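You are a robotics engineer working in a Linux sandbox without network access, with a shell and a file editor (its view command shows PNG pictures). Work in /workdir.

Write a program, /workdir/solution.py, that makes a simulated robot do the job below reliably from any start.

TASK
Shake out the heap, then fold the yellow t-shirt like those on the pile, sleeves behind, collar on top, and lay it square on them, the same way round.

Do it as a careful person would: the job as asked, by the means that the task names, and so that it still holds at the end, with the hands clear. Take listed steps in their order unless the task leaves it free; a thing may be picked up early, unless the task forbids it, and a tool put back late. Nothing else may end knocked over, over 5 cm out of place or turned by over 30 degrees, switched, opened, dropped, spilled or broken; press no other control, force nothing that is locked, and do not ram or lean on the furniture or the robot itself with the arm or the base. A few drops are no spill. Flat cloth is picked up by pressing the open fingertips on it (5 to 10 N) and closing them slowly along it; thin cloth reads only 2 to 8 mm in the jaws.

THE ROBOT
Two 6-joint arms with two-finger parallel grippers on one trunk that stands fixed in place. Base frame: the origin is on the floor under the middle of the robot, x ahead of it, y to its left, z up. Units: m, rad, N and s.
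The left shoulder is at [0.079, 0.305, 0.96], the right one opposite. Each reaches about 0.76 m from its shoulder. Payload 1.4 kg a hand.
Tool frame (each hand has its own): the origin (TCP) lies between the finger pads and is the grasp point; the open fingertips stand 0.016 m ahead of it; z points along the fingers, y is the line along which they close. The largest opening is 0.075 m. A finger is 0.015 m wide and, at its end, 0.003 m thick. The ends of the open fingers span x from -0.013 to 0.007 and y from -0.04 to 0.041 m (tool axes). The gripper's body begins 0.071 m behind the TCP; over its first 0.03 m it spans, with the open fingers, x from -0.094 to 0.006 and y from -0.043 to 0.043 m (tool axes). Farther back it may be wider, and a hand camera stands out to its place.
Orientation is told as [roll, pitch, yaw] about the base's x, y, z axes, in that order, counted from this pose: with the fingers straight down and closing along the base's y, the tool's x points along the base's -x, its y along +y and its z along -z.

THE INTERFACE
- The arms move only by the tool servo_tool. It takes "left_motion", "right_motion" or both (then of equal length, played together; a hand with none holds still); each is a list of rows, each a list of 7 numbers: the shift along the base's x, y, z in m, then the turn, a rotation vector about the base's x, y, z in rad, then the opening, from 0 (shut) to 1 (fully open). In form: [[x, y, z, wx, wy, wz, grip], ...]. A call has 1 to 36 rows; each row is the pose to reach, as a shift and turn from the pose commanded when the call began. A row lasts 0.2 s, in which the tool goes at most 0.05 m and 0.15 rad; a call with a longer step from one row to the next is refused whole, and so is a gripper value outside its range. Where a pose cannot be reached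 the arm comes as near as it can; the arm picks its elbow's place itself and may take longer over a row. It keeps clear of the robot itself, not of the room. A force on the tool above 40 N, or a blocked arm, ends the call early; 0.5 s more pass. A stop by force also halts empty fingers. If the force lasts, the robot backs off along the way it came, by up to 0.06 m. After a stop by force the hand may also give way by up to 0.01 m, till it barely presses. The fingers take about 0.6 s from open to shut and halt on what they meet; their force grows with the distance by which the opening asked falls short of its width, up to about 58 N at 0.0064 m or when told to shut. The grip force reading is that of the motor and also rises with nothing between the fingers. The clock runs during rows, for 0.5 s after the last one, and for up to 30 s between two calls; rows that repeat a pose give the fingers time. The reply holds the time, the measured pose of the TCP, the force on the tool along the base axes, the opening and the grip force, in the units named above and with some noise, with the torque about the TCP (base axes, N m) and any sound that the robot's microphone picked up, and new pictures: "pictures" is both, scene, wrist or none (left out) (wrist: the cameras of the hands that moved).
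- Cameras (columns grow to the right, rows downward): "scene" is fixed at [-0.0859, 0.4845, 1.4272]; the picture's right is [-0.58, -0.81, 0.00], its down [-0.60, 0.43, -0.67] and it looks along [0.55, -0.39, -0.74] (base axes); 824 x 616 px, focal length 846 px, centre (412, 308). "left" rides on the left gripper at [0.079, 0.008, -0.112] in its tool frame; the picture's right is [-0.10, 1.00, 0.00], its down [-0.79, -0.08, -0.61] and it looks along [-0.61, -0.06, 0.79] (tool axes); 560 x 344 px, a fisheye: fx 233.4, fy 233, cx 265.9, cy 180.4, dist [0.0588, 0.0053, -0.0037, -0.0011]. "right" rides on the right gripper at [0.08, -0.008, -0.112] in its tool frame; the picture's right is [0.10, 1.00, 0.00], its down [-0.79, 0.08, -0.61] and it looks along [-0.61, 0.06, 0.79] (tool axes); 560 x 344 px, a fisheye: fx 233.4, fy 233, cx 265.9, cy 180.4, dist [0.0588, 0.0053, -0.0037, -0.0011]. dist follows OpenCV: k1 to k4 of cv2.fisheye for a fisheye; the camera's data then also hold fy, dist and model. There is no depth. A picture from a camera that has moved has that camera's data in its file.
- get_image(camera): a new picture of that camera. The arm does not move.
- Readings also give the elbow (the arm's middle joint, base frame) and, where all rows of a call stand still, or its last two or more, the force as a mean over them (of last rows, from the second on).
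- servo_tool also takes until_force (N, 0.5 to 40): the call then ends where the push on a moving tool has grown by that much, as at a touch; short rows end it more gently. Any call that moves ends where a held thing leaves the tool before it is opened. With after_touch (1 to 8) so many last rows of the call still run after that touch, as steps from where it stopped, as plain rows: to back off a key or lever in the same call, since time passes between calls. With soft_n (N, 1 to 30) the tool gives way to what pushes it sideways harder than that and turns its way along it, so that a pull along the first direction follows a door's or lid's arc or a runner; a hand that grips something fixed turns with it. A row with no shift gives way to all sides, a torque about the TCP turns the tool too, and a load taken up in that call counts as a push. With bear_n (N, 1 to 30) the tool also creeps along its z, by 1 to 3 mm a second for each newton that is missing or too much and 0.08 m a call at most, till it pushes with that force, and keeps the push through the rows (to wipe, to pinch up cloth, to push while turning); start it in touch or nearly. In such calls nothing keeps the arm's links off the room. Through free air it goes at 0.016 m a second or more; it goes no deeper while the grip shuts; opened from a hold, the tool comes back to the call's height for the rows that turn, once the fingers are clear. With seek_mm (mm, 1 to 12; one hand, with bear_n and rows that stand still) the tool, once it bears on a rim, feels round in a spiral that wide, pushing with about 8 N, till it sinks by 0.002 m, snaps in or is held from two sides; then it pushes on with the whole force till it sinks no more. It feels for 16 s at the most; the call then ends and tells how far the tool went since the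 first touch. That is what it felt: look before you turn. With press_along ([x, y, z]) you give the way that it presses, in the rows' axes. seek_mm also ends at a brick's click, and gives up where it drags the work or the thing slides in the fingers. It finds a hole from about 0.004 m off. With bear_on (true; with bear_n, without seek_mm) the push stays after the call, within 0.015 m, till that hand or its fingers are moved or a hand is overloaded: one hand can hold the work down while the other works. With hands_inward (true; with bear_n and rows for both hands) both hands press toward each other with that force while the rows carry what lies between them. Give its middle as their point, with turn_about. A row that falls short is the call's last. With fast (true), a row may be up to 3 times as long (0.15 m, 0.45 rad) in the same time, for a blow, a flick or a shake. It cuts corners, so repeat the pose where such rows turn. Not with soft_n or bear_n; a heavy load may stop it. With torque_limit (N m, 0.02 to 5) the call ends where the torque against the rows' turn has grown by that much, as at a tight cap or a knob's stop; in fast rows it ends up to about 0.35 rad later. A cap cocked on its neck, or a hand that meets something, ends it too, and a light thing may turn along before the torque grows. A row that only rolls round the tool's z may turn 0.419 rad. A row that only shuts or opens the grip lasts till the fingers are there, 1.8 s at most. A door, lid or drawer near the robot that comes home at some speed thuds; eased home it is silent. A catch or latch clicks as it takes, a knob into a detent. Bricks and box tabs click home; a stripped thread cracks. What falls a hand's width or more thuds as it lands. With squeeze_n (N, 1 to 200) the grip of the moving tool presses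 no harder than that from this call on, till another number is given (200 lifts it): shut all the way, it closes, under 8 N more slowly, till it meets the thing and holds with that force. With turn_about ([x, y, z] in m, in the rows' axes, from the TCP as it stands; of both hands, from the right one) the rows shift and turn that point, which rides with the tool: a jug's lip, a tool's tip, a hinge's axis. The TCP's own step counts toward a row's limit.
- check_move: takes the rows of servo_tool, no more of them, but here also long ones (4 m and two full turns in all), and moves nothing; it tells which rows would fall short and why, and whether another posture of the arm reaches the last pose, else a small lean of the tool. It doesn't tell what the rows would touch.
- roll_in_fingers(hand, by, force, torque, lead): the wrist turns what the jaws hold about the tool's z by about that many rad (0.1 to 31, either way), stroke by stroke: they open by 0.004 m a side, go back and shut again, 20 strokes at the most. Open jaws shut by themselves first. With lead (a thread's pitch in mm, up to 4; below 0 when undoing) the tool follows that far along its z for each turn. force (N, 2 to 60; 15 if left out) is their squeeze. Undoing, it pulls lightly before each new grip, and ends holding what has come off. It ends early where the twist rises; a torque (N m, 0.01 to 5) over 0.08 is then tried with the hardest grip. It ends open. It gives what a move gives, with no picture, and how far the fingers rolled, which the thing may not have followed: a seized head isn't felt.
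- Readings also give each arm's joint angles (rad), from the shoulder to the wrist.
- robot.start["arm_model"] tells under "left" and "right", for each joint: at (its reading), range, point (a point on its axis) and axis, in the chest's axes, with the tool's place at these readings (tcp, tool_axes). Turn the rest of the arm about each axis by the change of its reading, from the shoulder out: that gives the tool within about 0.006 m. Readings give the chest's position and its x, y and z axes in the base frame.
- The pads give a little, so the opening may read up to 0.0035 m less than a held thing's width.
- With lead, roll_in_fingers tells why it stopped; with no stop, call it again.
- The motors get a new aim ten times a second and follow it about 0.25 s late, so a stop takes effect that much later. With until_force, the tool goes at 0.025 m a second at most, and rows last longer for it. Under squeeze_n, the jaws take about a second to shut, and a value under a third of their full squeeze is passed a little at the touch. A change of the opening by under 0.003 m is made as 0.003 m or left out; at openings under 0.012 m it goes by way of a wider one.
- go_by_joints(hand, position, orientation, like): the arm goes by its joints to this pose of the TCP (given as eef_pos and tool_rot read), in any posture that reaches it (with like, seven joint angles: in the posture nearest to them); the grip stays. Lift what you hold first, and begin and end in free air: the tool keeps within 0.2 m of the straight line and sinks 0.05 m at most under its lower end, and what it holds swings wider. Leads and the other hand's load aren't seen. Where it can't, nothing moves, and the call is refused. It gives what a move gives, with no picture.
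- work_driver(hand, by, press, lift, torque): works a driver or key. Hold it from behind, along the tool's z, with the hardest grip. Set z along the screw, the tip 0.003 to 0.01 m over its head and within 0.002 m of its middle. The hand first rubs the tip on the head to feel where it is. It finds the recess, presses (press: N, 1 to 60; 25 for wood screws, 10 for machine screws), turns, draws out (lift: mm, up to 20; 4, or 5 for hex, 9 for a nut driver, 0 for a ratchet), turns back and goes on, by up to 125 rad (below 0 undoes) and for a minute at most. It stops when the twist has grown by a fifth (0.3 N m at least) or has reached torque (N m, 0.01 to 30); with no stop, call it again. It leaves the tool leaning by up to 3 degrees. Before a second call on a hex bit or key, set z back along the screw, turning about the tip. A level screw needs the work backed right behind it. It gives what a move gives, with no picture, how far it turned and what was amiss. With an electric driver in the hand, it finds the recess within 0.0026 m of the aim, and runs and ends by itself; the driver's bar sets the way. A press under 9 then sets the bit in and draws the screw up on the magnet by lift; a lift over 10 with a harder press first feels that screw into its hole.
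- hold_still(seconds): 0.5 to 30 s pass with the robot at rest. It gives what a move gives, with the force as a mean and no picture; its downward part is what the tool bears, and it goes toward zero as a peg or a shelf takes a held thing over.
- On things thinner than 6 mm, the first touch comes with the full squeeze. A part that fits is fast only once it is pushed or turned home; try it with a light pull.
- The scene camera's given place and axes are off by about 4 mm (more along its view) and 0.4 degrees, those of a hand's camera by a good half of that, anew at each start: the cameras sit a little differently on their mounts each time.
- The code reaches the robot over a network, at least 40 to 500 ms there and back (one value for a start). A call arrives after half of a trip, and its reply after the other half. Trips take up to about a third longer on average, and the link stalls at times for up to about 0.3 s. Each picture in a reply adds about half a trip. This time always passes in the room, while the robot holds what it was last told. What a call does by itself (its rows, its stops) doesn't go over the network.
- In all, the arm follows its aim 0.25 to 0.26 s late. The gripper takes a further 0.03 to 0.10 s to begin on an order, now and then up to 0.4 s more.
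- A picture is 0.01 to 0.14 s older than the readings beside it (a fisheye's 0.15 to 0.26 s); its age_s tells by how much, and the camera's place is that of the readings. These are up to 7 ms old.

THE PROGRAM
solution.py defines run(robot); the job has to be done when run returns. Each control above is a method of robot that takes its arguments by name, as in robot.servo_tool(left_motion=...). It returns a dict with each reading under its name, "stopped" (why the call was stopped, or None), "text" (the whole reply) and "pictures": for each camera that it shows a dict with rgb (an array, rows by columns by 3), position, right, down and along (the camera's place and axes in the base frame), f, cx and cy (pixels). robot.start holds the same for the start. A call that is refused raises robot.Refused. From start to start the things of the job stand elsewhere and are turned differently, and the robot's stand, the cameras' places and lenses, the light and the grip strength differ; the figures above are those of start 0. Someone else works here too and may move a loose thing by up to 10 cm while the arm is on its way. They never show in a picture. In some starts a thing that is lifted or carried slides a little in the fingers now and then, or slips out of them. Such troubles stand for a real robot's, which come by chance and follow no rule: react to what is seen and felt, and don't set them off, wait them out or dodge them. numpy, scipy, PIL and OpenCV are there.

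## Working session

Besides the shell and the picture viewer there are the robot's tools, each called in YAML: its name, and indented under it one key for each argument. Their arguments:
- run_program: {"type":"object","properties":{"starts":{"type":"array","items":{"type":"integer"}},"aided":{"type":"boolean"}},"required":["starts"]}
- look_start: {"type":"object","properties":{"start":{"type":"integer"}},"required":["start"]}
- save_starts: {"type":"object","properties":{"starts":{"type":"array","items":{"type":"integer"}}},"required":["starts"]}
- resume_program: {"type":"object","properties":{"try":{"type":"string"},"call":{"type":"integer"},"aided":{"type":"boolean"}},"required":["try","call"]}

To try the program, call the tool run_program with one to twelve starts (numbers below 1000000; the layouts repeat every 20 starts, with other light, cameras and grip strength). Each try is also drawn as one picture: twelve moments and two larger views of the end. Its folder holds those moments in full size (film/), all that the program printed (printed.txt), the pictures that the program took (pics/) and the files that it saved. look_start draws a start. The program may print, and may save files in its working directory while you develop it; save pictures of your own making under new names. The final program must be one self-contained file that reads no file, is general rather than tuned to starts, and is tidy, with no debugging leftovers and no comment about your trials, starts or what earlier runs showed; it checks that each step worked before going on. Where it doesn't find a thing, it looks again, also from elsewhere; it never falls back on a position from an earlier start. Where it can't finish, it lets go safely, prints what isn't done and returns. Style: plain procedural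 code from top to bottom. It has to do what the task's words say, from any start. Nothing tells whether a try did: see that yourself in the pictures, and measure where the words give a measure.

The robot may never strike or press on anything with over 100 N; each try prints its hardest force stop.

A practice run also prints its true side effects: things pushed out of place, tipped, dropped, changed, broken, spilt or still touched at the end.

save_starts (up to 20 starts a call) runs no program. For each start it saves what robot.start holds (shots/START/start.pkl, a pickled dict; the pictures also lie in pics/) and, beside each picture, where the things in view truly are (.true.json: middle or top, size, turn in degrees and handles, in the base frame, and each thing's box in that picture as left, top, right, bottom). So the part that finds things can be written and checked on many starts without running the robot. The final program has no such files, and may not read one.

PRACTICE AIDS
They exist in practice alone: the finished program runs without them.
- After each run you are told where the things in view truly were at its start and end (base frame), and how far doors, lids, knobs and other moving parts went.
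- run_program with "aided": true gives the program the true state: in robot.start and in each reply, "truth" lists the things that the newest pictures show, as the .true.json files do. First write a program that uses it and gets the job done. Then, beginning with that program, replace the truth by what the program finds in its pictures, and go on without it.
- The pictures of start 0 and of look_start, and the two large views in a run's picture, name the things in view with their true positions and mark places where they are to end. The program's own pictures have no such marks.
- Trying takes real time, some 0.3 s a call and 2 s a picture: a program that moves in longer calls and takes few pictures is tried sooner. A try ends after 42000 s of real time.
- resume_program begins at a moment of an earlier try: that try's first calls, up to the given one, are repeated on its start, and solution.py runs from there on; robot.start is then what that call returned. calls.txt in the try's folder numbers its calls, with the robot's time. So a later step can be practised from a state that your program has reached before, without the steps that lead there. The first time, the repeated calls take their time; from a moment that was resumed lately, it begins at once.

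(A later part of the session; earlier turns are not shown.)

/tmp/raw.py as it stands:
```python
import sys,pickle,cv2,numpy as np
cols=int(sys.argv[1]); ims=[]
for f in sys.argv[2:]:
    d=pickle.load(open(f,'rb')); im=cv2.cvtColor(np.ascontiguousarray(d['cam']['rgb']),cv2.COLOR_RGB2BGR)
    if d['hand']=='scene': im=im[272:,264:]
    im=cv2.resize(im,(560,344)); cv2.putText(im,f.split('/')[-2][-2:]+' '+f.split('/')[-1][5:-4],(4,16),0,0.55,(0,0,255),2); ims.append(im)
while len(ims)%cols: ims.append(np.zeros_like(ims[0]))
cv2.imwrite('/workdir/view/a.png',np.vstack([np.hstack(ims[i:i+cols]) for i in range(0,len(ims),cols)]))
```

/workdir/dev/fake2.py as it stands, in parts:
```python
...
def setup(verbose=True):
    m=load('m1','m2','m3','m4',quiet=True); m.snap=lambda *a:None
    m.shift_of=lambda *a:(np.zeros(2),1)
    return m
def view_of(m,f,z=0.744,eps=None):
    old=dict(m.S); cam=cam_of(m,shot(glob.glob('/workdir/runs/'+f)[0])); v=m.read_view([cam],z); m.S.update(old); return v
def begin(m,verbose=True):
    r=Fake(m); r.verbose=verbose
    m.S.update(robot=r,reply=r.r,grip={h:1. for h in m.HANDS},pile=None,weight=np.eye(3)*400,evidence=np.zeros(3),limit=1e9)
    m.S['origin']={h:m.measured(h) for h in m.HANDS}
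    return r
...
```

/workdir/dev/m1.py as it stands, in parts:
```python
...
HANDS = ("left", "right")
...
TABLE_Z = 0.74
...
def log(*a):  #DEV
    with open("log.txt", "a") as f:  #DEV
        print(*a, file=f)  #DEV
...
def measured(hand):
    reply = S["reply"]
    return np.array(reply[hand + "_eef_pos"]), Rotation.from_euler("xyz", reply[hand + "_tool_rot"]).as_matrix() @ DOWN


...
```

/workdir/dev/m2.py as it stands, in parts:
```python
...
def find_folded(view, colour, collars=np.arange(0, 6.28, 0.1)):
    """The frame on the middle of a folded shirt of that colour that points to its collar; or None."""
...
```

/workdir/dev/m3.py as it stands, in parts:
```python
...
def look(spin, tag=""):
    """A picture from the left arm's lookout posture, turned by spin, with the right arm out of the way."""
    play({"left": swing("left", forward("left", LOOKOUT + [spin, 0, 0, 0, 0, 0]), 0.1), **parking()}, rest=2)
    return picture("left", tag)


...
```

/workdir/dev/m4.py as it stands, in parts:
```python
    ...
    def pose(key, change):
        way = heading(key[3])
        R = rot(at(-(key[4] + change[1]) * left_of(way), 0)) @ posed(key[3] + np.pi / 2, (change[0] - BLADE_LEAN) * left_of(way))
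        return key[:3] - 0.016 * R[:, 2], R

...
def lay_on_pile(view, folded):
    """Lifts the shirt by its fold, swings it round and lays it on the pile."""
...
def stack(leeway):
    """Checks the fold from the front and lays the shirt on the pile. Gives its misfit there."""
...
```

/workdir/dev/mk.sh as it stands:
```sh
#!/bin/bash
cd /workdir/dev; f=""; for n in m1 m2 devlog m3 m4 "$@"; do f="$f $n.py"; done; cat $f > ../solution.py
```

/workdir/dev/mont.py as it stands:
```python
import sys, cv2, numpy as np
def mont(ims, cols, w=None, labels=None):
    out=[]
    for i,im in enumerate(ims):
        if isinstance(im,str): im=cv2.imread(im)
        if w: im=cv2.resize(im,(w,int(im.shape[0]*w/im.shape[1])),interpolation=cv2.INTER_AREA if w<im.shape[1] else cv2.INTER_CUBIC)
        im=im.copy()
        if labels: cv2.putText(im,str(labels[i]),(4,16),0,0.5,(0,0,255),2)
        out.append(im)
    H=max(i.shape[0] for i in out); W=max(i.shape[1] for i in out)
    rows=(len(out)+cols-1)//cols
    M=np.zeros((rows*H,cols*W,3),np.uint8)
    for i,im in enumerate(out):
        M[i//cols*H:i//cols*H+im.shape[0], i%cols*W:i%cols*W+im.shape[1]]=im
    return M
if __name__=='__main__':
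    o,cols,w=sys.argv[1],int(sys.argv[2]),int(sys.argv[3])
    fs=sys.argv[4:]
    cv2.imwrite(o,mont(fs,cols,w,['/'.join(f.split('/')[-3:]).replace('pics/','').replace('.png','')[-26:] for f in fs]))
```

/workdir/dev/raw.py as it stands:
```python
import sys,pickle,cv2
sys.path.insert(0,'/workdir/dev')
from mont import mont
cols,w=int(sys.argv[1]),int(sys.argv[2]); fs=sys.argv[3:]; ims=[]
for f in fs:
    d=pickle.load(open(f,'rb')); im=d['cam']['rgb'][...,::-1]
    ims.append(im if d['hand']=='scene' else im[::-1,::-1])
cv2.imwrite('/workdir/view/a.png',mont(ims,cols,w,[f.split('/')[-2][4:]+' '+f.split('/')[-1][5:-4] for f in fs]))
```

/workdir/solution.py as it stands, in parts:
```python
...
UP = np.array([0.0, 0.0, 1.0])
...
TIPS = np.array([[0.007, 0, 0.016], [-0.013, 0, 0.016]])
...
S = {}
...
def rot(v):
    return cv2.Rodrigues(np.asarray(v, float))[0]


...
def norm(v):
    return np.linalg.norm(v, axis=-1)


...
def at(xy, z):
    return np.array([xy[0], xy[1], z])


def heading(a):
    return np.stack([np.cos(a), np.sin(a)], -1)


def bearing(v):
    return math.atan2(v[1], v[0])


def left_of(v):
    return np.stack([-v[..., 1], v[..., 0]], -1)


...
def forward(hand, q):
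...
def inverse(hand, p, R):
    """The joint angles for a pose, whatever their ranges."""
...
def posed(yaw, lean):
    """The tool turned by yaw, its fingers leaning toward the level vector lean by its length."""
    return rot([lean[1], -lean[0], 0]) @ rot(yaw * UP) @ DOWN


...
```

```bash
cd /workdir; cat > /tmp/t61.py <<'EOF'
import sys,glob,re; sys.path.insert(0,'/workdir'); sys.path.insert(0,'/workdir/dev')
import numpy as np, solution as m
from solution import *
S['pile']=None
edge,way=np.array([0.541,0.259]),np.array([-0.994,-0.113])
for off in (0,-0.1,-0.2):
  for dip in (0.09,0.04,0):
    for tilt in (0.56,0.49):
        axis=heading(bearing(way)+off); yaw=bearing(axis)+np.pi/2
        lean=-tilt*left_of(axis)
        R=rot(dip*np.cross(at(axis,0),UP))@posed(yaw,lean)
        tips=TIPS@R.T; lowest=np.average(tips,0,np.exp(-(tips[:,2]-tips[:,2].min())/0.004))
        p=at(edge+0.052*way-0.035*axis-lowest[:2],0.74-tips[:,2].min())
        print(off,dip,tilt,p,inverse('left',p,R),norm(forward('left',inverse('left',p,R))[0]-p).round(3))
EOF
python3 /tmp/t61.py; cat /tmp/t50.py | head -50
```

```text
0 0.09 0.56 [0.526 0.259 0.76 ] [-0.324  1.595  0.24   1.642  0.465  1.079] 0.006
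0 0.09 0.49 [0.526 0.26  0.76 ] [-0.307  1.524  0.35   1.56   0.409  1.112] 0.0
0 0.04 0.56 [0.525 0.259 0.76 ] [-0.33   1.483  0.466  1.49   0.484  1.065] 0.0
0 0.04 0.49 [0.525 0.26  0.76 ] [-0.313  1.38   0.64   1.373  0.427  1.1  ] 0.0
0 0 0.56 [0.524 0.258 0.76 ] [-0.335  1.395  0.644  1.369  0.499  1.055] 0.0
0 0 0.49 [0.524 0.259 0.76 ] [-0.318  1.316  0.769  1.276  0.442  1.09 ] 0.0
-0.1 0.09 0.56 [0.526 0.255 0.76 ] [-0.342  1.435  0.565  1.436  0.491  1.167] 0.0
-0.1 0.09 0.49 [0.526 0.256 0.76 ] [-0.324  1.363  0.676  1.359  0.431  1.199] 0.0
-0.1 0.04 0.56 [0.525 0.255 0.76 ] [-0.347  1.346  0.743  1.306  0.507  1.156] 0.0
-0.1 0.04 0.49 [0.525 0.256 0.76 ] [-0.329  1.287  0.828  1.24   0.446  1.19 ] 0.0
-0.1 0 0.56 [0.524 0.255 0.76 ] [-0.351  1.293  0.849  1.219  0.519  1.148] 0.0
-0.1 0 0.49 [0.524 0.256 0.76 ] [-0.333  1.237  0.927  1.156  0.459  1.183] 0.0
-0.2 0.09 0.56 [0.526 0.251 0.76 ] [-0.359  1.318  0.803  1.271  0.513  1.258] 0.0
-0.2 0.09 0.49 [0.526 0.252 0.76 ] [-0.34   1.273  0.859  1.228  0.451  1.29 ] 0.0
-0.2 0.04 0.56 [0.525 0.251 0.76 ] [-0.363  1.255  0.927  1.166  0.526  1.251] 0.0
-0.2 0.04 0.49 [0.525 0.252 0.76 ] [-0.344  1.212  0.98   1.123  0.463  1.283] 0.0
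-0.2 0 0.56 [0.524 0.251 0.76 ] [-0.366  1.213  1.012  1.087  0.536  1.245] 0.0
-0.2 0 0.49 [0.524 0.252 0.76 ] [-0.347  1.17   1.064  1.044  0.472  1.278] 0.0
import sys,time; sys.path.insert(0,'/workdir/dev')
from fake2 import *
m=setup(); r=begin(m,False)
np.set_printoptions(precision=2,suppress=True,linewidth=220)
flips=[]
for run in sorted(glob.glob('runs/04[23]_*')):
    for f in sorted(glob.glob(run+'/shot_*_left_flipped.pkl')):
        d=shot(f)
        if abs(m.azimuth('left',d['pose'][0])+0.27)<0.15:
            v=view_of(m,f[5:],0.755); fr=m.find_folded(v,'yellow')
            if fr and fr[1][0]<0: flips.append((name(f),v,fr))
P=list(pickle.load(open('/tmp/piles.pkl','rb')).items())
tilts=[]; servo=r.servo_tool
bp=m.blade_poses
def spy(keys):
    out=bp(keys); tilts.append([np.arcsin((R@[-np.cos(0.56),0,-np.sin(0.56)])[2]) for p,R in out]); return out
m.blade_poses=spy
pc=m.press_and_close
def spy2(st):
    p,R,ax,op=st['left']; print('r %.3f yaw-off %.2f lean'%(m.norm(p[:2]-m.BASE['left'][:2]),m.wrap(m.split(R)[0]-m.bearing(fr[1])-np.pi/2)),m.local(m.split(R)[1],(0,fr[1])),'op %.3f'%op,end=' '); pc(st)
m.press_and_close=spy2
for i,(k,t) in enumerate(P):
    nm,v,fr=flips[i%len(flips)]; off=((0,0),(-0.035,0.012))[i%2]
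    pile=(np.array(t['centre'][:2])+off,m.heading(np.radians(t['yaw']+90))); m.S['pile']=pile; m.look(m.spin_for(pile[0])); print(k,int(t['yaw']+90),nm[:7],end=' '); t0=r.r['t']; tilts.clear(); c0=time.time()
    try: m.lay_on_pile(v,fr)
    except m.Trouble as e: print('TROUBLE',e,end=' ')
    print('t %.0f cpu %.1f'%(r.r['t']-t0,time.time()-c0),'tilt top %.2f'%tilts[0][0],[round(max(x),2).item() for x in tilts[1:]],np.array(tilts[2][::7]+tilts[3][::7]) if len(tilts)>3 else ""); m.look(m.spin_for(pile[0]))
```

```bash
cd /workdir; cat > dev/x_lay.py <<'EOF'


def stance(hand, edge, way, bite, lean=(0, 0), roll=0.0, dip=0.09):
    R = rot(0.04 * np.cross(at(way, 0), UP)) @ posed(bearing(way) + np.pi / 2, -0.5 * left_of(way))
    tips = TIPS @ R.T
    lowest = np.average(tips, 0, np.exp(-(tips[:, 2] - tips[:, 2].min()) / 0.004))
    return at(edge + (bite - 0.035) * way - lowest[:2], TABLE_Z - tips[:, 2].min()), R, way, 0.07


def lifted(hand, pose, rise, usual=lifted):
    return (pose[0] + rise * UP, pose[1]) if inverse(hand, pose[0] + rise * UP, pose[1])[2] > 0.45 else usual(hand, pose, rise)


def run(robot):
    S.update(robot=robot, reply=robot.start, grip={h: 0.1 for h in HANDS}, weight=np.eye(3) / 0.01 ** 2, pile=None)
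    S["evidence"] = S["weight"] @ [0.018, -0.009, 0.019]
    S["origin"] = {h: measured(h) for h in HANDS}
    try:
        log("MISFIT", stack(9))
    except Exception:
        import traceback
        log(traceback.format_exc())
EOF
dev/mk.sh x_lay; cat > /tmp/t62.py <<'EOF'
import sys,time; sys.path.insert(0,'/workdir/dev')
from fake2 import *
import inspect; print(inspect.getsource(setup))
m=setup(); exec(open('/workdir/dev/x_lay.py').read(),m.__dict__); r=begin(m,False)
v=view_of(m,'044_start40/shot_001_298_left_flipped.pkl',0.755); fr=m.find_folded(v,'yellow')
m.S['pile']=(np.array([0.075,0.579]),np.array([0.684,0.729])); m.look(1.7)
m.log=print
m.lay_on_pile(v,fr)
EOF
python3 /tmp/t62.py | cut -c1-150
```

```text
def setup(verbose=True):
    m=load('m1','m2','m3','m4',quiet=True); m.snap=lambda *a:None
    m.shift_of=lambda *a:(np.zeros(2),1)
    return m

MOVE lay
PINCH left (array([0.545, 0.253]), array([-0.993, -0.115])) (-1.466237161750548, array([-0.094,  0.493])) r 0.471 opening 0.070
  t=14.0 (0s) left to [0.529 0.254 0.85 ] y-1.5 [-0.   0.4] err [0. 0. 0.] [0. 0. 0.] F [0, 0, 8.0] open 0.07   
  t=15.3 (0s) left to [0.529 0.254 0.82 ] y-1.5 [-0.   0.5] err [0. 0. 0.] [ 0. -0. -0.] F [0, 0, 8.0] open 0.07   
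shift left [0. 0.] agree 1.00
eps [ 0.004 -0.001 -0.002]
  t=17.0 n=5 l [0.529 0.254 0.758] y-1.5 l[-0.1  0.5] near 0.292 ['OUT left [0.53 0.25 0.79] [-0.32  1.42  0.43  1.55  0.43  1.08]']
  t=17.0 (0s) left to [0.529 0.254 0.758] y-1.5 [-0.1  0.5] err [0. 0. 0.] [-0. -0.  0.] F [0, 0, 8.0] open 0.07   
  t=18.7 (0s) left to [0.494 0.25  0.758] y-1.5 [-0.1  0.5] err [0. 0. 0.] [-0. -0.  0.] F [0, 0, 8.0] open 0.004   
TILT 0.01694580566175563
  t=21.4 (0s) left to [0.412 0.239 0.977] y-1.4 [0.1 0.6] err [0. 0. 0.] [-0. -0. -0.] F [0, 0, 8.0] open 0.004   
  t=23.5 (0s) left to [0.3   0.311 0.977] y-0.6 [-0.2  0.3] err [0. 0. 0.] [-0. -0.  0.] F [0, 0, 8.0] open 0.004   
  t=25.6 (0s) left to [0.288 0.337 0.978] y0.2 [-0.2 -0.1] err [0. 0. 0.] [-0.  0. -0.] F [0, 0, 8.0] open 0.004   
  t=28.3 (0s) left to [0.295 0.448 0.99 ] y1.3 [ 0.3 -0.6] err [0. 0. 0.] [ 0. -0.  0.] F [0, 0, 8.0] open 0.004   
  t=31.2 (0s) left to [0.174 0.653 1.003] y2.3 [ 0.6 -0.1] err [0. 0. 0.] [-0. -0. -0.] F [0, 0, 8.0] open 0.004   
  t=33.1 (0s) left to [0.094 0.568 0.921] y2.3 [ 0.7 -0.1] err [0. 0. 0.] [ 0.  0. -0.] F [0, 0, 8.0] open 0.004   
  t=35.0 (0s) left to [0.044 0.516 0.822] y2.3 [ 0.7 -0.1] err [0. 0. 0.] [-0. -0.  0.] F [0, 0, 8.0] open 0.004   
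  t=37.7 (0s) left to [-0.     0.507  0.947] y2.3 [ 0.7 -0.1] err [0. 0. 0.] [-0. -0. -0.] F [0, 0, 8.0] open 0.025   
  t=41.2 (0s) left to [0.014 0.522 0.868] y2.4 [0. 0.] err [0. 0. 0.] [ 0. -0. -0.] F [0, 0, 8.0] open 0.02475   
  t=43.9 (0s) left to [0.054 0.485 0.868] y2.4 [0. 0.] err [0. 0. 0.] [ 0. -0. -0.] F [0, 0, 8.0] open 0.02475   
  t=46.8 (0s) left to [-0.026  0.56   0.868] y2.4 [0. 0.] err [0. 0. 0.] [ 0. -0. -0.] F [0, 0, 8.0] open 0.02475   
```

resume_program:
  try: "028_start40"
  call: 129
  aided: true

```text
start 40: the program ran to its end; ended at 349 s after 33 calls; force stops 0; side effects: none; picture: runs/045_start40/film.png
truly, at the start (base frame, m): yellow t-shirt middle [0.317, 0.342, 0.767], its own corners (two of the hem, then the upper outer ends) [[0.336, 0.289, 0.742], [0.386, 0.355, 0.742], [0.398, 0.397, 0.741], [0.277, 0.26, 0.741]], the middle of its top edge [0.285, 0.442, 0.749], 20% lying open; folded white t-shirt middle [0.078, 0.584, 0.771], turned -43.0 degrees; folded blue t-shirt middle [0.082, 0.595, 0.75], turned -46.0 degrees
truly, at the end (base frame, m): yellow t-shirt middle [0.104, 0.6, 0.793], its own corners (two of the hem, then the upper outer ends) [[0.203, 0.627, 0.758], [0.199, 0.6, 0.783], [0.138, 0.579, 0.793], [0.099, 0.729, 0.741]], the middle of its top edge [0.199, 0.621, 0.818], 31% lying open
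```

```bash
cd /workdir; python3 /tmp/raw.py 3 runs/045_start40/shot_00[456789]* runs/045_start40/shot_01[012345]*; grep "SNAP.*left\|FINAL\|PINCH\|shift" runs/045_start40/log.txt | cut -c1-180 | tail -11; grep "^  t=" runs/045_start40/log.txt | cut -c1-170 | sed -n 5,10p
```

```text
SNAP 3 pileclose left [[0.358, 0.153, 0.754], [0.396, 0.309, 0.742], [0.416, 0.263, 0.749], [0.414, 0.195, 0.745]] [0.34, 0.211, 0.742] 0.31 0.774
PINCH left (array([0.545, 0.254]), array([-0.994, -0.113])) (-1.4673510585453498, array([-0.093,  0.493])) r 0.471 opening 0.070
shift left [-0.004  0.004] agree 0.98
SNAP 5 pinched left [[0.356, 0.156, 0.752], [0.391, 0.312, 0.742], [0.413, 0.267, 0.747], [0.412, 0.197, 0.745]] [0.338, 0.214, 0.742] 0.28 0.782
SNAP 6 towing left [[0.447, 0.208, 0.742], [0.424, 0.312, 0.803], [0.418, 0.266, 0.865], [0.405, 0.108, 0.761]] [0.369, 0.24, 0.791] 0.14 0.994
SNAP 8 towing left [[0.333, 0.417, 0.749], [0.263, 0.35, 0.784], [0.296, 0.342, 0.863], [0.416, 0.351, 0.769]] [0.342, 0.31, 0.798] 0.12 1.0
SNAP 10 towing left [[0.202, 0.631, 0.757], [0.204, 0.607, 0.811], [0.187, 0.647, 0.883], [0.103, 0.73, 0.746]] [0.24, 0.689, 0.823] 0.12 1.012
SNAP 12 towing left [[0.204, 0.629, 0.758], [0.199, 0.6, 0.783], [0.137, 0.578, 0.793], [0.099, 0.73, 0.741]] [0.196, 0.617, 0.823] 0.29 0.837
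SNAP 14 released left [[0.203, 0.627, 0.758], [0.199, 0.6, 0.783], [0.138, 0.578, 0.793], [0.099, 0.729, 0.741]] [0.199, 0.621, 0.819] 0.3 0.836
SNAP 15 flipped left [[0.203, 0.627, 0.758], [0.199, 0.6, 0.783], [0.138, 0.579, 0.793], [0.099, 0.729, 0.741]] [0.199, 0.621, 0.818] 0.31 0.836
FINAL sizes [0.03  0.022] edges [ 0.003  0.02   0.036 -0.016] out [0.008 0.014 0.013 0.012] turn 0.02 print -0.005
  t=306.4 (5s) left to [0.027 0.621 0.855] y2.3 [ 0.5 -0.3] err [0.001 0.005 0.001] [-0.001  0.004 -0.001] F [0.8, -3.0, 1.4] open 0.0069   
  t=313.4 (11s) left to [0.529 0.254 0.82 ] y-1.5 [-0.   0.5] err [ 0.    -0.003  0.003] [ 0.006  0.006 -0.003] F [-8.6, 4.2, 0.3] open 0.0704   
  t=315.4 (23s) left to [0.525 0.258 0.758] y-1.5 [-0.1  0.5] err [-0.001  0.002  0.006] [ 0.029  0.008 -0.01 ] F [-8.7, 1.4, 7.5] open 0.0704   
  t=316.9 (31s) left to [0.49  0.254 0.758] y-1.5 [-0.1  0.5] err [0.003 0.007 0.007] [ 0.051 -0.015 -0.019] F [7.2, -2.9, 6.5] open 0.0074   
  t=319.7 (51s) left to [0.411 0.252 0.985] y-1.4 [0.1 0.6] err [ 0.    -0.002 -0.005] [-0.007  0.012 -0.001] F [5.5, -3.5, 0.2] open 0.0069   
  t=322.1 (50s) left to [0.3   0.31  0.977] y-0.6 [-0.2  0.3] err [0.    0.002 0.001] [ 0.015 -0.001  0.001] F [0.2, -0.7, -1.9] open 0.0067   
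```

View /workdir/view/a.png

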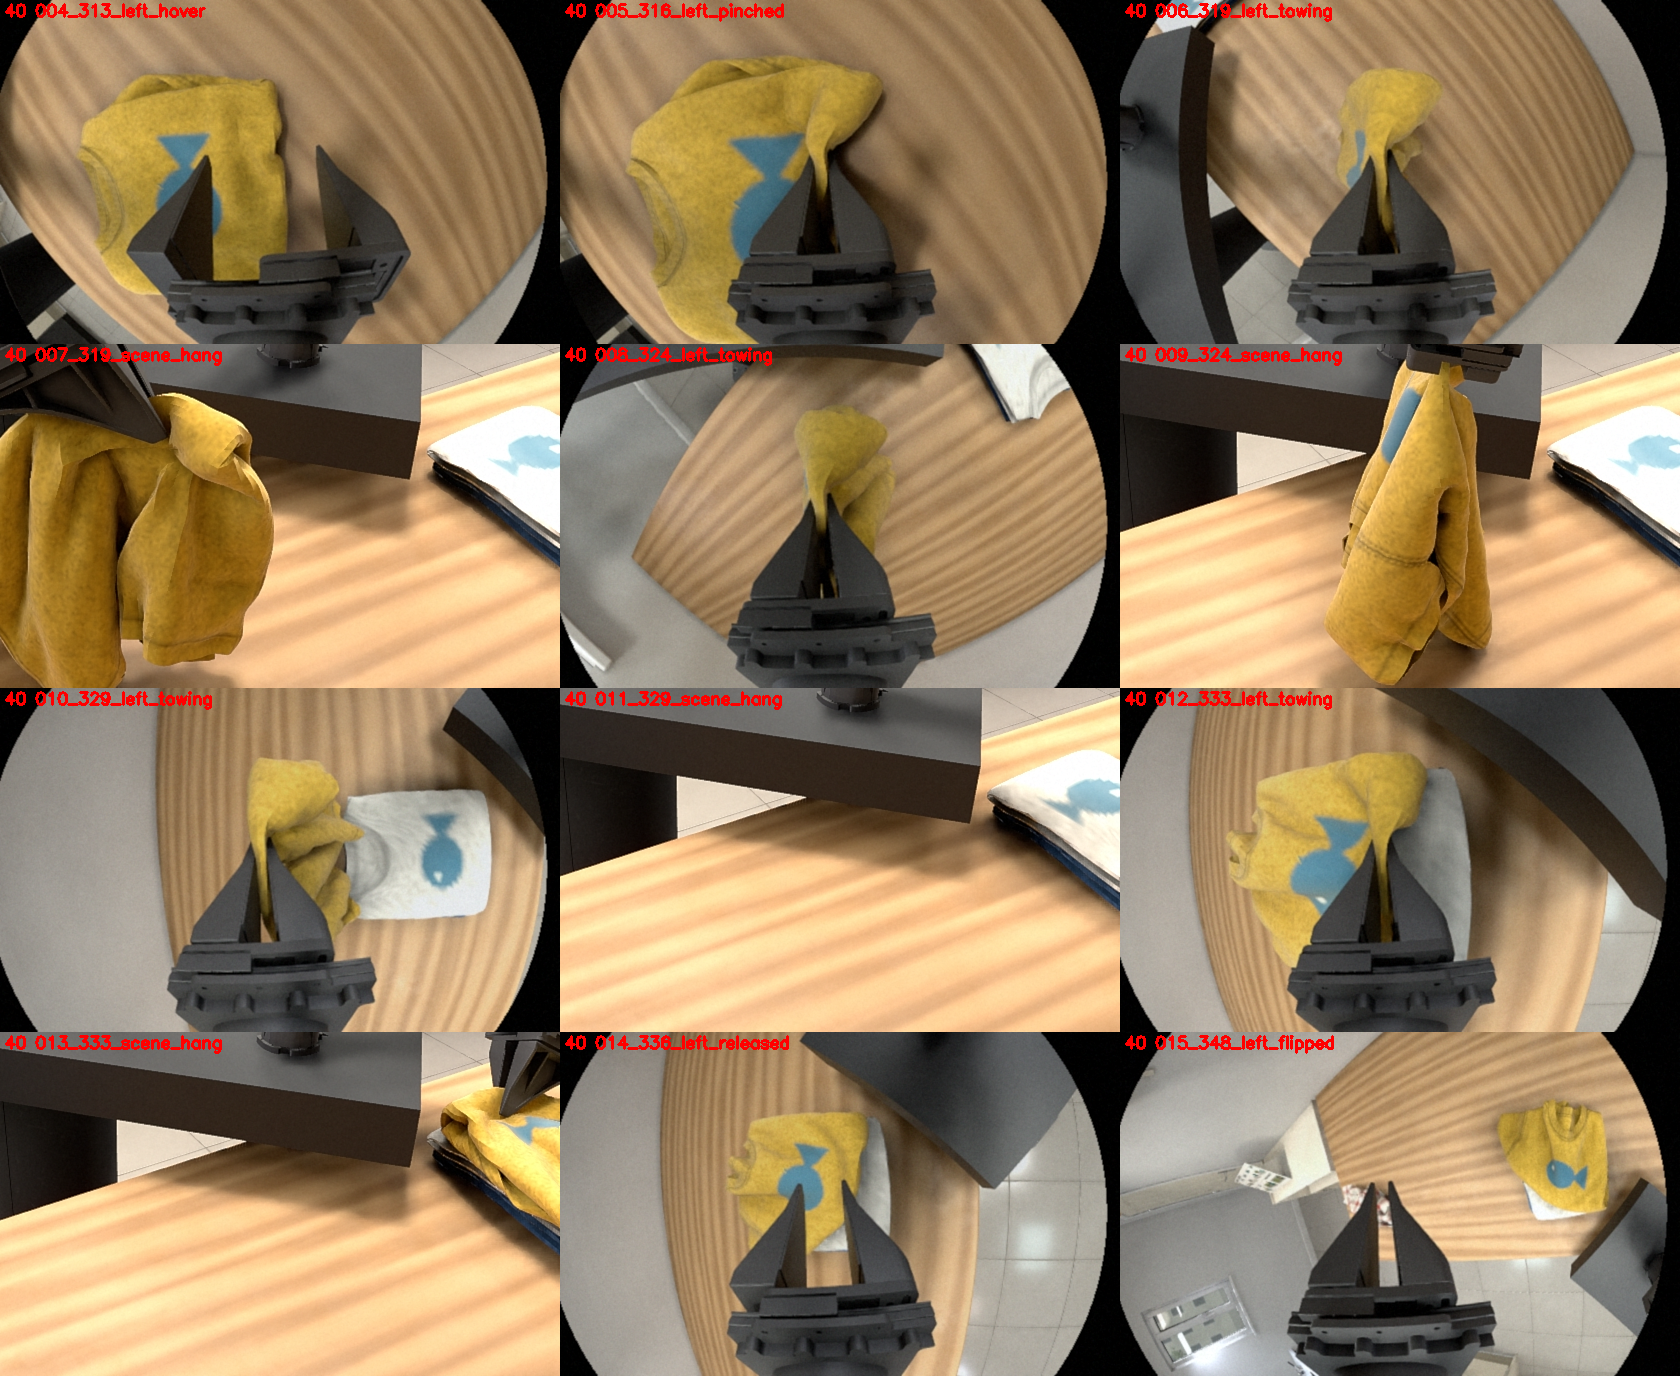

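```bash
cd /workdir; for r in 037 038 039 040 041; do echo == $r; grep "SNAP.*left\|FINAL\|PINCH" runs/${r}_start40/log.txt | grep -v "pile" | cut -c1-170 | tail -9; done
```

```text
== 037
SNAP 13 way left [[0.585, 0.686, 0.754], [0.438, 0.635, 0.742], [0.463, 0.681, 0.746], [0.519, 0.713, 0.745]] [0.545, 0.645, 0.745] 0.28 0.797
SNAP 15 way left [[0.502, 0.784, 0.754], [0.372, 0.7, 0.742], [0.385, 0.75, 0.745], [0.432, 0.794, 0.745]] [0.472, 0.735, 0.745] 0.28 0.791
SNAP 17 way left [[0.444, 0.83, 0.754], [0.332, 0.723, 0.742], [0.335, 0.774, 0.745], [0.373, 0.827, 0.745]] [0.424, 0.777, 0.745] 0.28 0.794
SNAP 19 way left [[0.355, 0.855, 0.754], [0.3, 0.71, 0.742], [0.281, 0.757, 0.745], [0.292, 0.821, 0.745]] [0.36, 0.797, 0.744] 0.29 0.784
SNAP 21 way left [[0.238, 0.841, 0.753], [0.271, 0.688, 0.742], [0.226, 0.716, 0.746], [0.209, 0.772, 0.749]] [0.278, 0.794, 0.744] 0.24 0.845
SNAP 23 towing left [[0.166, 0.763, 0.753], [0.234, 0.646, 0.742], [0.181, 0.663, 0.773], [0.157, 0.698, 0.778]] [0.216, 0.73, 0.756] 0.21 0.878
SNAP 25 laid left [[0.111, 0.68, 0.796], [0.199, 0.585, 0.773], [0.117, 0.575, 0.787], [0.088, 0.609, 0.792]] [0.15, 0.641, 0.804] 0.25 0.837
SNAP 26 released left [[0.111, 0.683, 0.794], [0.199, 0.585, 0.773], [0.118, 0.575, 0.787], [0.089, 0.61, 0.792]] [0.151, 0.642, 0.801] 0.26 0.833
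SNAP 27 flipped left [[0.111, 0.683, 0.794], [0.199, 0.585, 0.773], [0.118, 0.575, 0.787], [0.089, 0.61, 0.792]] [0.151, 0.642, 0.801] 0.26 0.833
== 038
SNAP 3 pinched left [[0.362, 0.155, 0.755], [0.4, 0.308, 0.742], [0.421, 0.262, 0.747], [0.42, 0.196, 0.745]] [0.346, 0.211, 0.743] 0.29 0.778
SNAP 4 way left [[0.271, 0.871, 0.754], [0.333, 0.723, 0.742], [0.289, 0.747, 0.745], [0.251, 0.801, 0.745]] [0.316, 0.829, 0.743] 0.28 0.79
SNAP 5 towing left [[0.227, 0.824, 0.752], [0.293, 0.677, 0.742], [0.241, 0.697, 0.749], [0.215, 0.751, 0.752]] [0.279, 0.783, 0.744] 0.25 0.862
SNAP 6 towing left [[0.194, 0.79, 0.752], [0.261, 0.645, 0.742], [0.209, 0.665, 0.76], [0.184, 0.718, 0.761]] [0.246, 0.75, 0.744] 0.23 0.882
SNAP 7 towing left [[0.158, 0.723, 0.755], [0.236, 0.603, 0.744], [0.166, 0.613, 0.796], [0.138, 0.665, 0.797]] [0.198, 0.679, 0.765] 0.23 0.902
SNAP 8 towing left [[0.117, 0.697, 0.789], [0.214, 0.57, 0.766], [0.127, 0.574, 0.806], [0.101, 0.627, 0.806]] [0.166, 0.652, 0.794] 0.22 0.926
SNAP 9 laid left [[0.114, 0.68, 0.793], [0.211, 0.57, 0.767], [0.122, 0.559, 0.786], [0.087, 0.609, 0.791]] [0.155, 0.636, 0.8] 0.26 0.838
SNAP 10 released left [[0.113, 0.681, 0.791], [0.211, 0.57, 0.766], [0.122, 0.559, 0.786], [0.087, 0.609, 0.79]] [0.155, 0.637, 0.798] 0.28 0.837
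SNAP 11 flipped left [[0.113, 0.681, 0.791], [0.211, 0.57, 0.766], [0.122, 0.559, 0.786], [0.087, 0.609, 0.79]] [0.155, 0.637, 0.798] 0.28 0.837
== 039
SNAP 5 pinched left [[0.542, 0.538, 0.753], [0.496, 0.384, 0.742], [0.477, 0.432, 0.745], [0.483, 0.498, 0.745]] [0.552, 0.477, 0.743] 0.28 0.786
SNAP 6 towing left [[0.522, 0.538, 0.751], [0.471, 0.385, 0.742], [0.446, 0.434, 0.757], [0.46, 0.498, 0.755]] [0.534, 0.474, 0.742] 0.23 0.881
SNAP 7 towing left [[0.467, 0.537, 0.751], [0.441, 0.389, 0.742], [0.427, 0.44, 0.808], [0.435, 0.496, 0.802]] [0.475, 0.471, 0.744] 0.14 0.943
SNAP 8 towing left [[0.477, 0.518, 0.817], [0.468, 0.413, 0.81], [0.459, 0.451, 0.893], [0.465, 0.501, 0.886]] [0.496, 0.477, 0.827] 0.12 1.028
SNAP 10 towing left [[0.128, 0.709, 0.78], [0.19, 0.634, 0.783], [0.155, 0.648, 0.86], [0.129, 0.689, 0.85]] [0.167, 0.683, 0.793] 0.11 0.993
SNAP 12 towing left [[0.111, 0.718, 0.785], [0.182, 0.621, 0.784], [0.111, 0.598, 0.799], [0.087, 0.649, 0.806]] [0.147, 0.676, 0.78] 0.22 0.925
SNAP 14 laid left [[0.102, 0.701, 0.798], [0.178, 0.614, 0.787], [0.108, 0.589, 0.787], [0.074, 0.632, 0.796]] [0.134, 0.662, 0.789] 0.25 0.841
SNAP 15 released left [[0.102, 0.702, 0.797], [0.178, 0.614, 0.786], [0.108, 0.589, 0.787], [0.074, 0.633, 0.796]] [0.134, 0.662, 0.788] 0.28 0.832
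SNAP 16 flipped left [[0.102, 0.702, 0.797], [0.178, 0.614, 0.786], [0.108, 0.589, 0.787], [0.074, 0.633, 0.796]] [0.134, 0.662, 0.788] 0.28 0.832
== 040
SNAP 8 towing left [[0.138, 0.687, 0.778], [0.203, 0.649, 0.814], [0.18, 0.664, 0.887], [0.056, 0.733, 0.791]] [0.214, 0.704, 0.824] 0.14 1.013
SNAP 9 towing left [[0.137, 0.684, 0.782], [0.183, 0.609, 0.783], [0.129, 0.583, 0.79], [0.007, 0.686, 0.741]] [0.181, 0.636, 0.81] 0.31 0.833
SNAP 10 released left [[0.137, 0.685, 0.782], [0.183, 0.609, 0.783], [0.13, 0.583, 0.79], [0.007, 0.686, 0.741]] [0.181, 0.64, 0.808] 0.32 0.825
SNAP 11 flipped left [[0.137, 0.685, 0.782], [0.184, 0.608, 0.783], [0.13, 0.583, 0.79], [0.007, 0.686, 0.741]] [0.181, 0.64, 0.807] 0.32 0.824
FINAL sizes [ 0.035 -0.01 ] edges [ 0.03   0.006  0.017 -0.02 ] out [0.005 0.002 0.01  0.005] turn -0.12 print -0.007 {'name': 'yellow t-shirt', 'centre': [0.076, 0.601, 
PINCH left (array([0.063, 0.605]), array([ 0.998, -0.059])) (1.511654850415301, array([ 0.09 , -0.005])) r 0.302 opening 0.040
SNAP 14 pinched left [[0.137, 0.685, 0.782], [0.184, 0.608, 0.783], [0.135, 0.582, 0.789], [0.007, 0.686, 0.741]] [0.179, 0.636, 0.811] 0.31 0.822
SNAP 15 towing left [[0.074, 0.639, 0.853], [0.003, 0.569, 0.835], [0.1, 0.56, 0.925], [0.012, 0.663, 0.983]] [0.155, 0.646, 1.021] 0.14 1.184
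SNAP 17 after left [[0.445, 0.471, 0.744], [0.383, 0.487, 0.746], [0.37, 0.368, 0.741], [0.525, 0.358, 0.755]] [0.472, 0.287, 0.742] 0.41 0.8
== 041
SNAP 11 flipped left [[0.385, 0.151, 0.751], [0.419, 0.308, 0.742], [0.444, 0.263, 0.746], [0.441, 0.2, 0.745]] [0.361, 0.21, 0.742] 0.29 0.791
PINCH left (array([0.55 , 0.227]), array([-0.995, -0.1  ])) (-1.4581049586533017, array([-0.059, -0.288])) r 0.480 opening 0.070
SNAP 13 pinched left [[0.386, 0.153, 0.752], [0.419, 0.308, 0.742], [0.445, 0.264, 0.746], [0.443, 0.199, 0.745]] [0.364, 0.21, 0.742] 0.27 0.795
SNAP 14 towing left [[0.407, 0.165, 0.75], [0.45, 0.312, 0.742], [0.469, 0.266, 0.792], [0.453, 0.211, 0.781]] [0.393, 0.227, 0.742] 0.19 0.913
SNAP 16 flipped left [[0.407, 0.164, 0.75], [0.448, 0.314, 0.742], [0.477, 0.275, 0.745], [0.466, 0.212, 0.75]] [0.389, 0.227, 0.742] 0.27 0.816
PINCH left (array([0.573, 0.234]), array([-0.998, -0.065])) (-1.3865077223425293, array([-0.014, -0.429])) r 0.503 opening 0.063
SNAP 18 pinched left [[0.406, 0.164, 0.75], [0.448, 0.314, 0.742], [0.477, 0.275, 0.745], [0.465, 0.211, 0.75]] [0.388, 0.227, 0.742] 0.26 0.798
SNAP 19 towing left [[0.425, 0.172, 0.748], [0.484, 0.317, 0.742], [0.495, 0.266, 0.784], [0.466, 0.221, 0.782]] [0.408, 0.237, 0.742] 0.2 0.907
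SNAP 21 flipped left [[0.424, 0.173, 0.75], [0.481, 0.32, 0.741], [0.504, 0.274, 0.746], [0.479, 0.224, 0.754]] [0.406, 0.237, 0.742] 0.26 0.805
```

```bash
cd /workdir; python3 /tmp/raw.py 3 $(ls runs/041_start40/shot_* | grep -v pile | tail -9); ls runs/041_start40/ | tr '\n' ' '
```

```text
calls.txt film film.png log.txt pics printed.txt shot_001_297_left_flipped.pkl shot_002_303_left_hover.pkl shot_003_307_left_pinched.pkl shot_004_311_left_hover.pkl shot_005_315_left_pinched.pkl shot_006_323_left_flipped.pkl shot_007_329_left_hover.pkl shot_008_332_left_pinched.pkl shot_009_334_left_towing.pkl shot_010_334_scene_hang.pkl shot_011_344_left_flipped.pkl shot_012_350_left_hover.pkl shot_013_353_left_pinched.pkl shot_014_355_left_towing.pkl shot_015_355_scene_hang.pkl shot_016_365_left_flipped.pkl shot_017_370_left_hover.pkl shot_018_374_left_pinched.pkl shot_019_376_left_towing.pkl shot_020_376_scene_hang.pkl shot_021_385_left_flipped.pkl solution.py 
```

View /workdir/view/a.png

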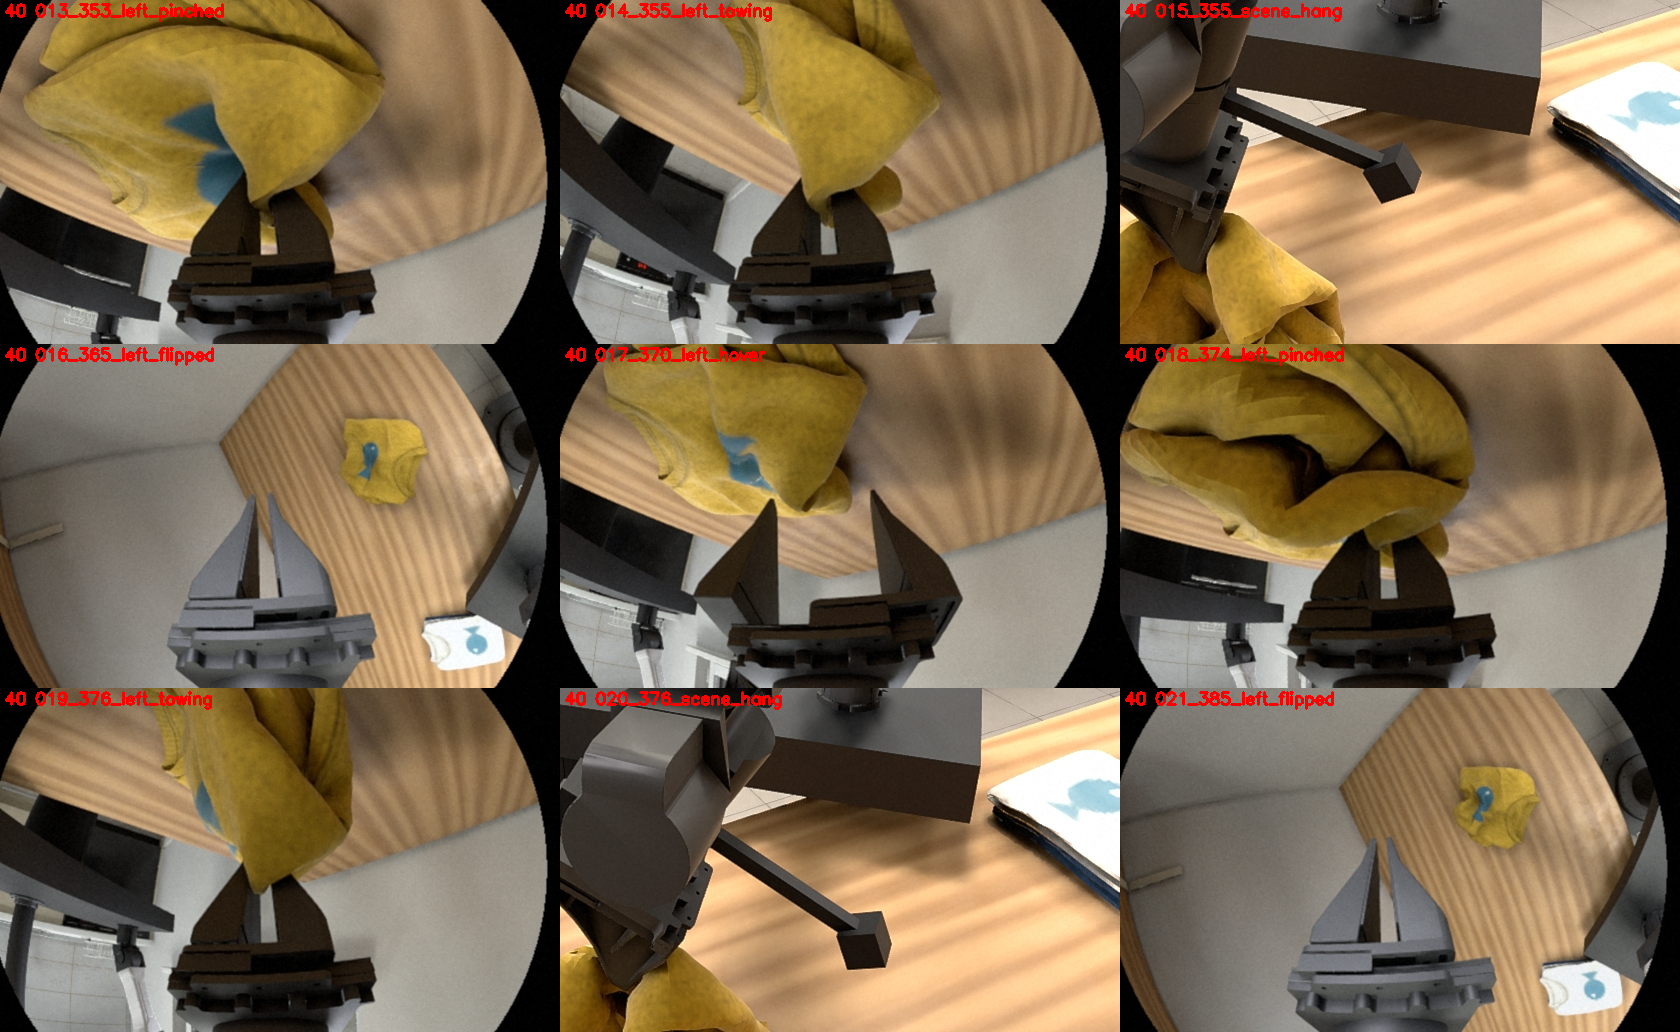

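```bash
cd /workdir; for r in 039 040; do echo == $r; grep "PINCH\|shift\|CHECK\|FOLDED yellow" runs/${r}_start40/log.txt | cut -c1-170 | head -9;  grep "^  t=" runs/${r}_start40/log.txt | grep " left " | cut -c1-170 | sed -n 7,17p; done; sed -n '/^def run/,$p' runs/039_start40/solution.py | tail -42; ls runs/039_start40 runs/040_start40 | grep shot | tr '\n' ' '
```

```text
== 039
FOLDED yellow (array([0.44 , 0.216]), array([-0.993, -0.117])) score 0.80 print [-0.004 -0.025] 0.003012
PINCH left (array([0.551, 0.229]), array([-0.993, -0.117])) (-1.4438518154494038, array([-0.063, -0.219])) r 0.491 opening 0.048
shift left [-0.004 -0.   ] agree 0.98
FOLDED yellow (array([0.442, 0.477]), array([0.991, 0.134])) score 0.77 print [-0.001 -0.021] 0.003244
PINCH left (array([0.339, 0.443]), array([0.991, 0.134])) (1.6798069866766625, array([ 0.155, -0.545])) r 0.328 opening 0.070
shift left [0.002 0.004] agree 0.98
  t=319.8 (4s) left to [0.4   0.417 1.251] y2.3 [0.7 0.3] err [0.    0.002 0.   ] [ 0.007 -0.001  0.006] F [-1.7, -1.0, -3.7] open 0.0078   
  t=323.1 (5s) left to [0.354 0.444 0.82 ] y1.7 [ 0.2 -0.5] err [-0.    -0.002  0.001] [-0.003  0.011 -0.   ] F [0.7, -1.7, 1.8] open 0.0699   
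  t=324.9 (15s) left to [0.356 0.448 0.758] y1.7 [ 0.2 -0.5] err [ 0.001 -0.001  0.003] [-0.018 -0.005  0.009] F [-2.0, -0.6, 8.5] open 0.0697   
  t=326.5 (29s) left to [0.391 0.452 0.758] y1.7 [ 0.2 -0.5] err [-0.001 -0.001  0.003] [-0.02  -0.002 -0.001] F [-1.7, -0.2, 4.5] open 0.0064   
  t=328.1 (23s) left to [0.41  0.454 0.861] y1.7 [ 0.1 -0.6] err [ 0.     0.    -0.003] [-0.003 -0.009 -0.001] F [0.2, 0.4, -3.8] open 0.0062   
  t=329.4 (20s) left to [0.43  0.456 0.921] y1.7 [ 0.3 -0.5] err [-0.002  0.    -0.001] [ 0.006  0.013 -0.007] F [5.4, 6.2, -0.7] open 0.006   
  t=330.8 (24s) left to [0.46  0.46  1.001] y1.7 [ 0.4 -0.5] err [ 0.002 -0.001  0.002] [ 0.003 -0.004  0.001] F [-7.1, -6.5, -3.5] open 0.006   
  t=334.7 (87s) left to [0.157 0.666 1.003] y2.4 [ 0.7 -0. ] err [-0.002 -0.001 -0.001] [-0.001  0.006  0.003] F [1.0, -3.3, -1.5] open 0.0039   
  t=335.5 (17s) left to [0.15  0.658 0.976] y2.4 [ 0.7 -0.1] err [0.001 0.    0.001] [ 0.009 -0.007 -0.007] F [1.6, -3.8, -0.1] open 0.0039   
  t=337.1 (34s) left to [0.104 0.609 0.949] y2.4 [ 0.6 -0.2] err [ 0.    -0.    -0.001] [-0.    -0.013  0.003] F [-2.3, 7.2, -1.0] open 0.0039   
  t=338.2 (30s) left to [0.067 0.57  0.91 ] y2.4 [ 0.5 -0.2] err [ 0.001  0.003 -0.   ] [-0.001 -0.001  0.004] F [-0.1, 2.9, -0.5] open 0.0039   
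== 040
FOLDED yellow (array([0.44 , 0.216]), array([-0.993, -0.117])) score 0.80 print [-0.004 -0.025] 0.002996
CHECK [0.105 0.106 0.107 0.109] [0.107 0.12  0.114 0.112]
PINCH left (array([0.551, 0.226]), array([-0.993, -0.117])) (-1.4438518154494038, array([-0.063, -0.219])) r 0.492 opening 0.048
shift left [-0.004 -0.   ] agree 0.98
FOLDED yellow (array([0.436, 0.461]), array([0.999, 0.038])) score 0.77 print [-0.001 -0.021] 0.003212
CHECK [0.105 0.109 0.107 0.104] [0.112 0.119 0.115 0.115]
PINCH left (array([0.328, 0.434]), array([0.999, 0.038])) (1.5866925653649675, array([ 0.101, -0.487])) r 0.313 opening 0.070
shift left [0.002 0.002] agree 0.97
FOLDED yellow (array([0.079, 0.594]), array([0.77 , 0.638])) score 0.81 print [-0.007 -0.029] 0.0029479999999999997
  t=318.3 (55s) left to [0.327 0.444 0.901] y1.6 [0.  0.3] err [-0.001 -0.003  0.   ] [-0.002  0.002  0.007] F [0.0, 0.1, -2.9] open 0.0248   
  t=322.1 (8s) left to [0.11  0.656 1.251] y-2.9 [0.1 0.8] err [-0.002  0.001  0.   ] [-0.001  0.003  0.003] F [-0.4, -2.3, -4.6] open 0.0076   
  t=325.8 (7s) left to [0.028 0.62  0.856] y2.3 [ 0.5 -0.2] err [ 0.     0.003 -0.001] [-0.003  0.006 -0.001] F [3.5, -5.7, 0.3] open 0.0076   
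  t=329.8 (8s) left to [0.4   0.417 1.251] y2.3 [0.7 0.3] err [ 0.003 -0.002  0.   ] [ 0.    -0.004 -0.008] F [-1.0, 0.8, -2.9] open 0.0076   
  t=333.1 (7s) left to [0.343 0.433 0.82 ] y1.6 [ 0.1 -0.5] err [-0.003 -0.001  0.002] [0.006 0.008 0.006] F [1.2, 0.9, -0.6] open 0.0697   
  t=334.9 (37s) left to [0.345 0.435 0.757] y1.6 [ 0.1 -0.5] err [0.    0.    0.004] [-0.009 -0.001 -0.001] F [1.2, 2.5, 9.4] open 0.0697   
  t=337.0 (90s) left to [0.38  0.436 0.757] y1.6 [ 0.1 -0.5] err [-0.    -0.003  0.003] [-0.03   0.004  0.003] F [-4.8, -3.5, 5.8] open 0.0041   
  t=342.2 (124s) left to [0.17  0.658 1.004] y2.3 [0.7 0.2] err [-0.001  0.002 -0.004] [ 0.007  0.011 -0.008] F [0.5, -5.6, -2.3] open 0.0039   
  t=345.1 (57s) left to [0.037 0.522 0.821] y2.2 [0.8 0. ] err [0.002 0.001 0.003] [ 0.002 -0.012  0.002] F [1.2, 0.4, 2.2] open 0.0039   
  t=347.9 (32s) left to [-0.012  0.507  0.947] y2.2 [0.8 0. ] err [ 0.001  0.002 -0.002] [-0.009 -0.007  0.008] F [2.0, 0.4, -2.4] open 0.0248   
  t=355.8 (50s) left to [-0.027  0.56   0.868] y2.4 [0. 0.] err [-0.001 -0.004  0.   ] [-0.001 -0.001 -0.008] F [-0.3, -0.1, -2.6] open 0.0248   
             pile=(np.array([0.067, 0.587]), unit([0.684, 0.729])))
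    S["evidence"] = S["weight"] @ [0.018, -0.009, 0.019]
    S["origin"] = {h: measured(h) for h in HANDS}
    view = read_view([picture("left", "flipped")], TABLE_Z + 0.015)
    S.update(V)
    pile, lean, u = S["pile"], V["lean"], V["u"]
    folded = find_folded(view, "yellow", np.pi + np.arange(-1, 1.01, 0.1))
    length = np.ptp(local(view["outline"], folded)[:, 1])
    edge = world([0, ends_at(view, folded, 0)[0]], folded)
    roll = wrap(bearing(folded[1]) + np.pi / 2 - azimuth("left", edge))
    pinch(view, {"left": (edge, folded[1])}, 0.03, {"left": 0.2 * left_of(folded[1])}, {"left": roll}, doubt=0.02)
    tow(-folded[1], (np.array([0.17, 0.47]), heading(0.0)))
    release(["left"], opening=0.025, sweep=np.array([-0.025, 0]))
    view = read_view([look(0.6, "flipped")], TABLE_Z + 0.015)
    folded = find_folded(view, "yellow", np.arange(-1, 1.01, 0.1)) or (np.array([0.44, 0.47]), heading(0.0))
    edge = world([u, ends_at(view, folded, u)[0]], folded)
    roll = wrap(bearing(folded[1]) + np.pi / 2 - azimuth("left", edge))
    bite = pinch(view, {"left": (edge, folded[1])}, V["bite"], {"left": lean * left_of(folded[1])}, {"left": roll}, doubt=0.02)
    snap("left", "pinched")
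    hang = length - bite + 0.005
    p, R = measured("left")
    yaw = split(R)[0]

    def go(p, yaw, frame, back=0.0):
        carry({"left": ([], pose_at("left", p, yaw, world([lean, back], (0, frame[1]))))}, 0.03)

    go(p + at(0.02 * folded[1], 0.1), yaw, folded); snap("left", "towing")
    go(p + at(0.04 * folded[1], 0.16), yaw, folded, 0.2); snap("left", "towing")
    go(p + at(0.07 * folded[1], 0.24), yaw, folded, 0.3); snap("left", "towing"); snap("scene", "hang")
    yaw = bearing(pile[1]) + np.pi / 2
    for k, (part, angle, back) in enumerate(((1.15, 1.62, 0.4), (1, 1.57, 0.4), (0.93, 1.15, 0.3), (0.93, 0.75, 0.2), (0.97, 0.4, 0.1), (1, 0.15, 0))):
        gone, height = part * hang * heading(angle)
        R = posed(yaw, world([lean, back], (0, pile[1])))
        go(at(world([u, FOLDED_LENGTH / 2 - gone - V.get("shift", 0)], pile), PILE_Z + height) - 0.016 * R[:, 2], yaw, pile, back)
        if k in (1, 3):
            snap("left", "towing"); snap("scene", "hang")
    snap("left", "laid")
    release(["left"], opening=0.025, sweep=-0.025 * pile[1])
    snap("left", "released")
    look(spin_for(S["pile"][0]), "flipped")
    print([l[l.find("open"):][:11] for l in open("log.txt") if " open " in l])
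V = dict(bite=0.052, lean=-0.56, u=-0.02)
shot_001_297_left_flipped.pkl shot_002_303_left_hover.pkl shot_003_319_left_flipped.pkl shot_004_323_left_hover.pkl shot_005_326_left_pinched.pkl shot_006_328_left_towing.pkl shot_007_329_left_towing.pkl shot_008_330_left_towing.pkl shot_009_330_scene_hang.pkl shot_010_335_left_towing.pkl shot_011_335_scene_hang.pkl shot_012_338_left_towing.pkl shot_013_338_scene_hang.pkl shot_014_340_left_laid.pkl shot_015_343_left_released.pkl shot_016_346_left_flipped.pkl shot_001_298_left_flipped.pkl shot_002_304_left_hover.pkl shot_003_322_left_pile.pkl shot_004_325_left_pileclose.pkl shot_005_329_left_flipped.pkl shot_006_333_left_hover.pkl shot_007_337_left_pinched.pkl shot_008_342_left_towing.pkl shot_009_345_left_towing.pkl shot_010_347_left_released.pkl shot_011_359_left_flipped.pkl shot_012_360_left_onpile.pkl shot_013_365_left_hover.pkl shot_014_370_left_pinched.pkl shot_015_372_left_towing.pkl shot_016_378_scene_hang.pkl shot_017_390_left_after.pkl 
```

```bash
cd /workdir; echo "BLADE_OFFSET = 0.01" >> dev/x_lay.py; dev/mk.sh x_lay; python3 /tmp/t62.py | cut -c1-150 | grep -c OUT
```

```text
2
```

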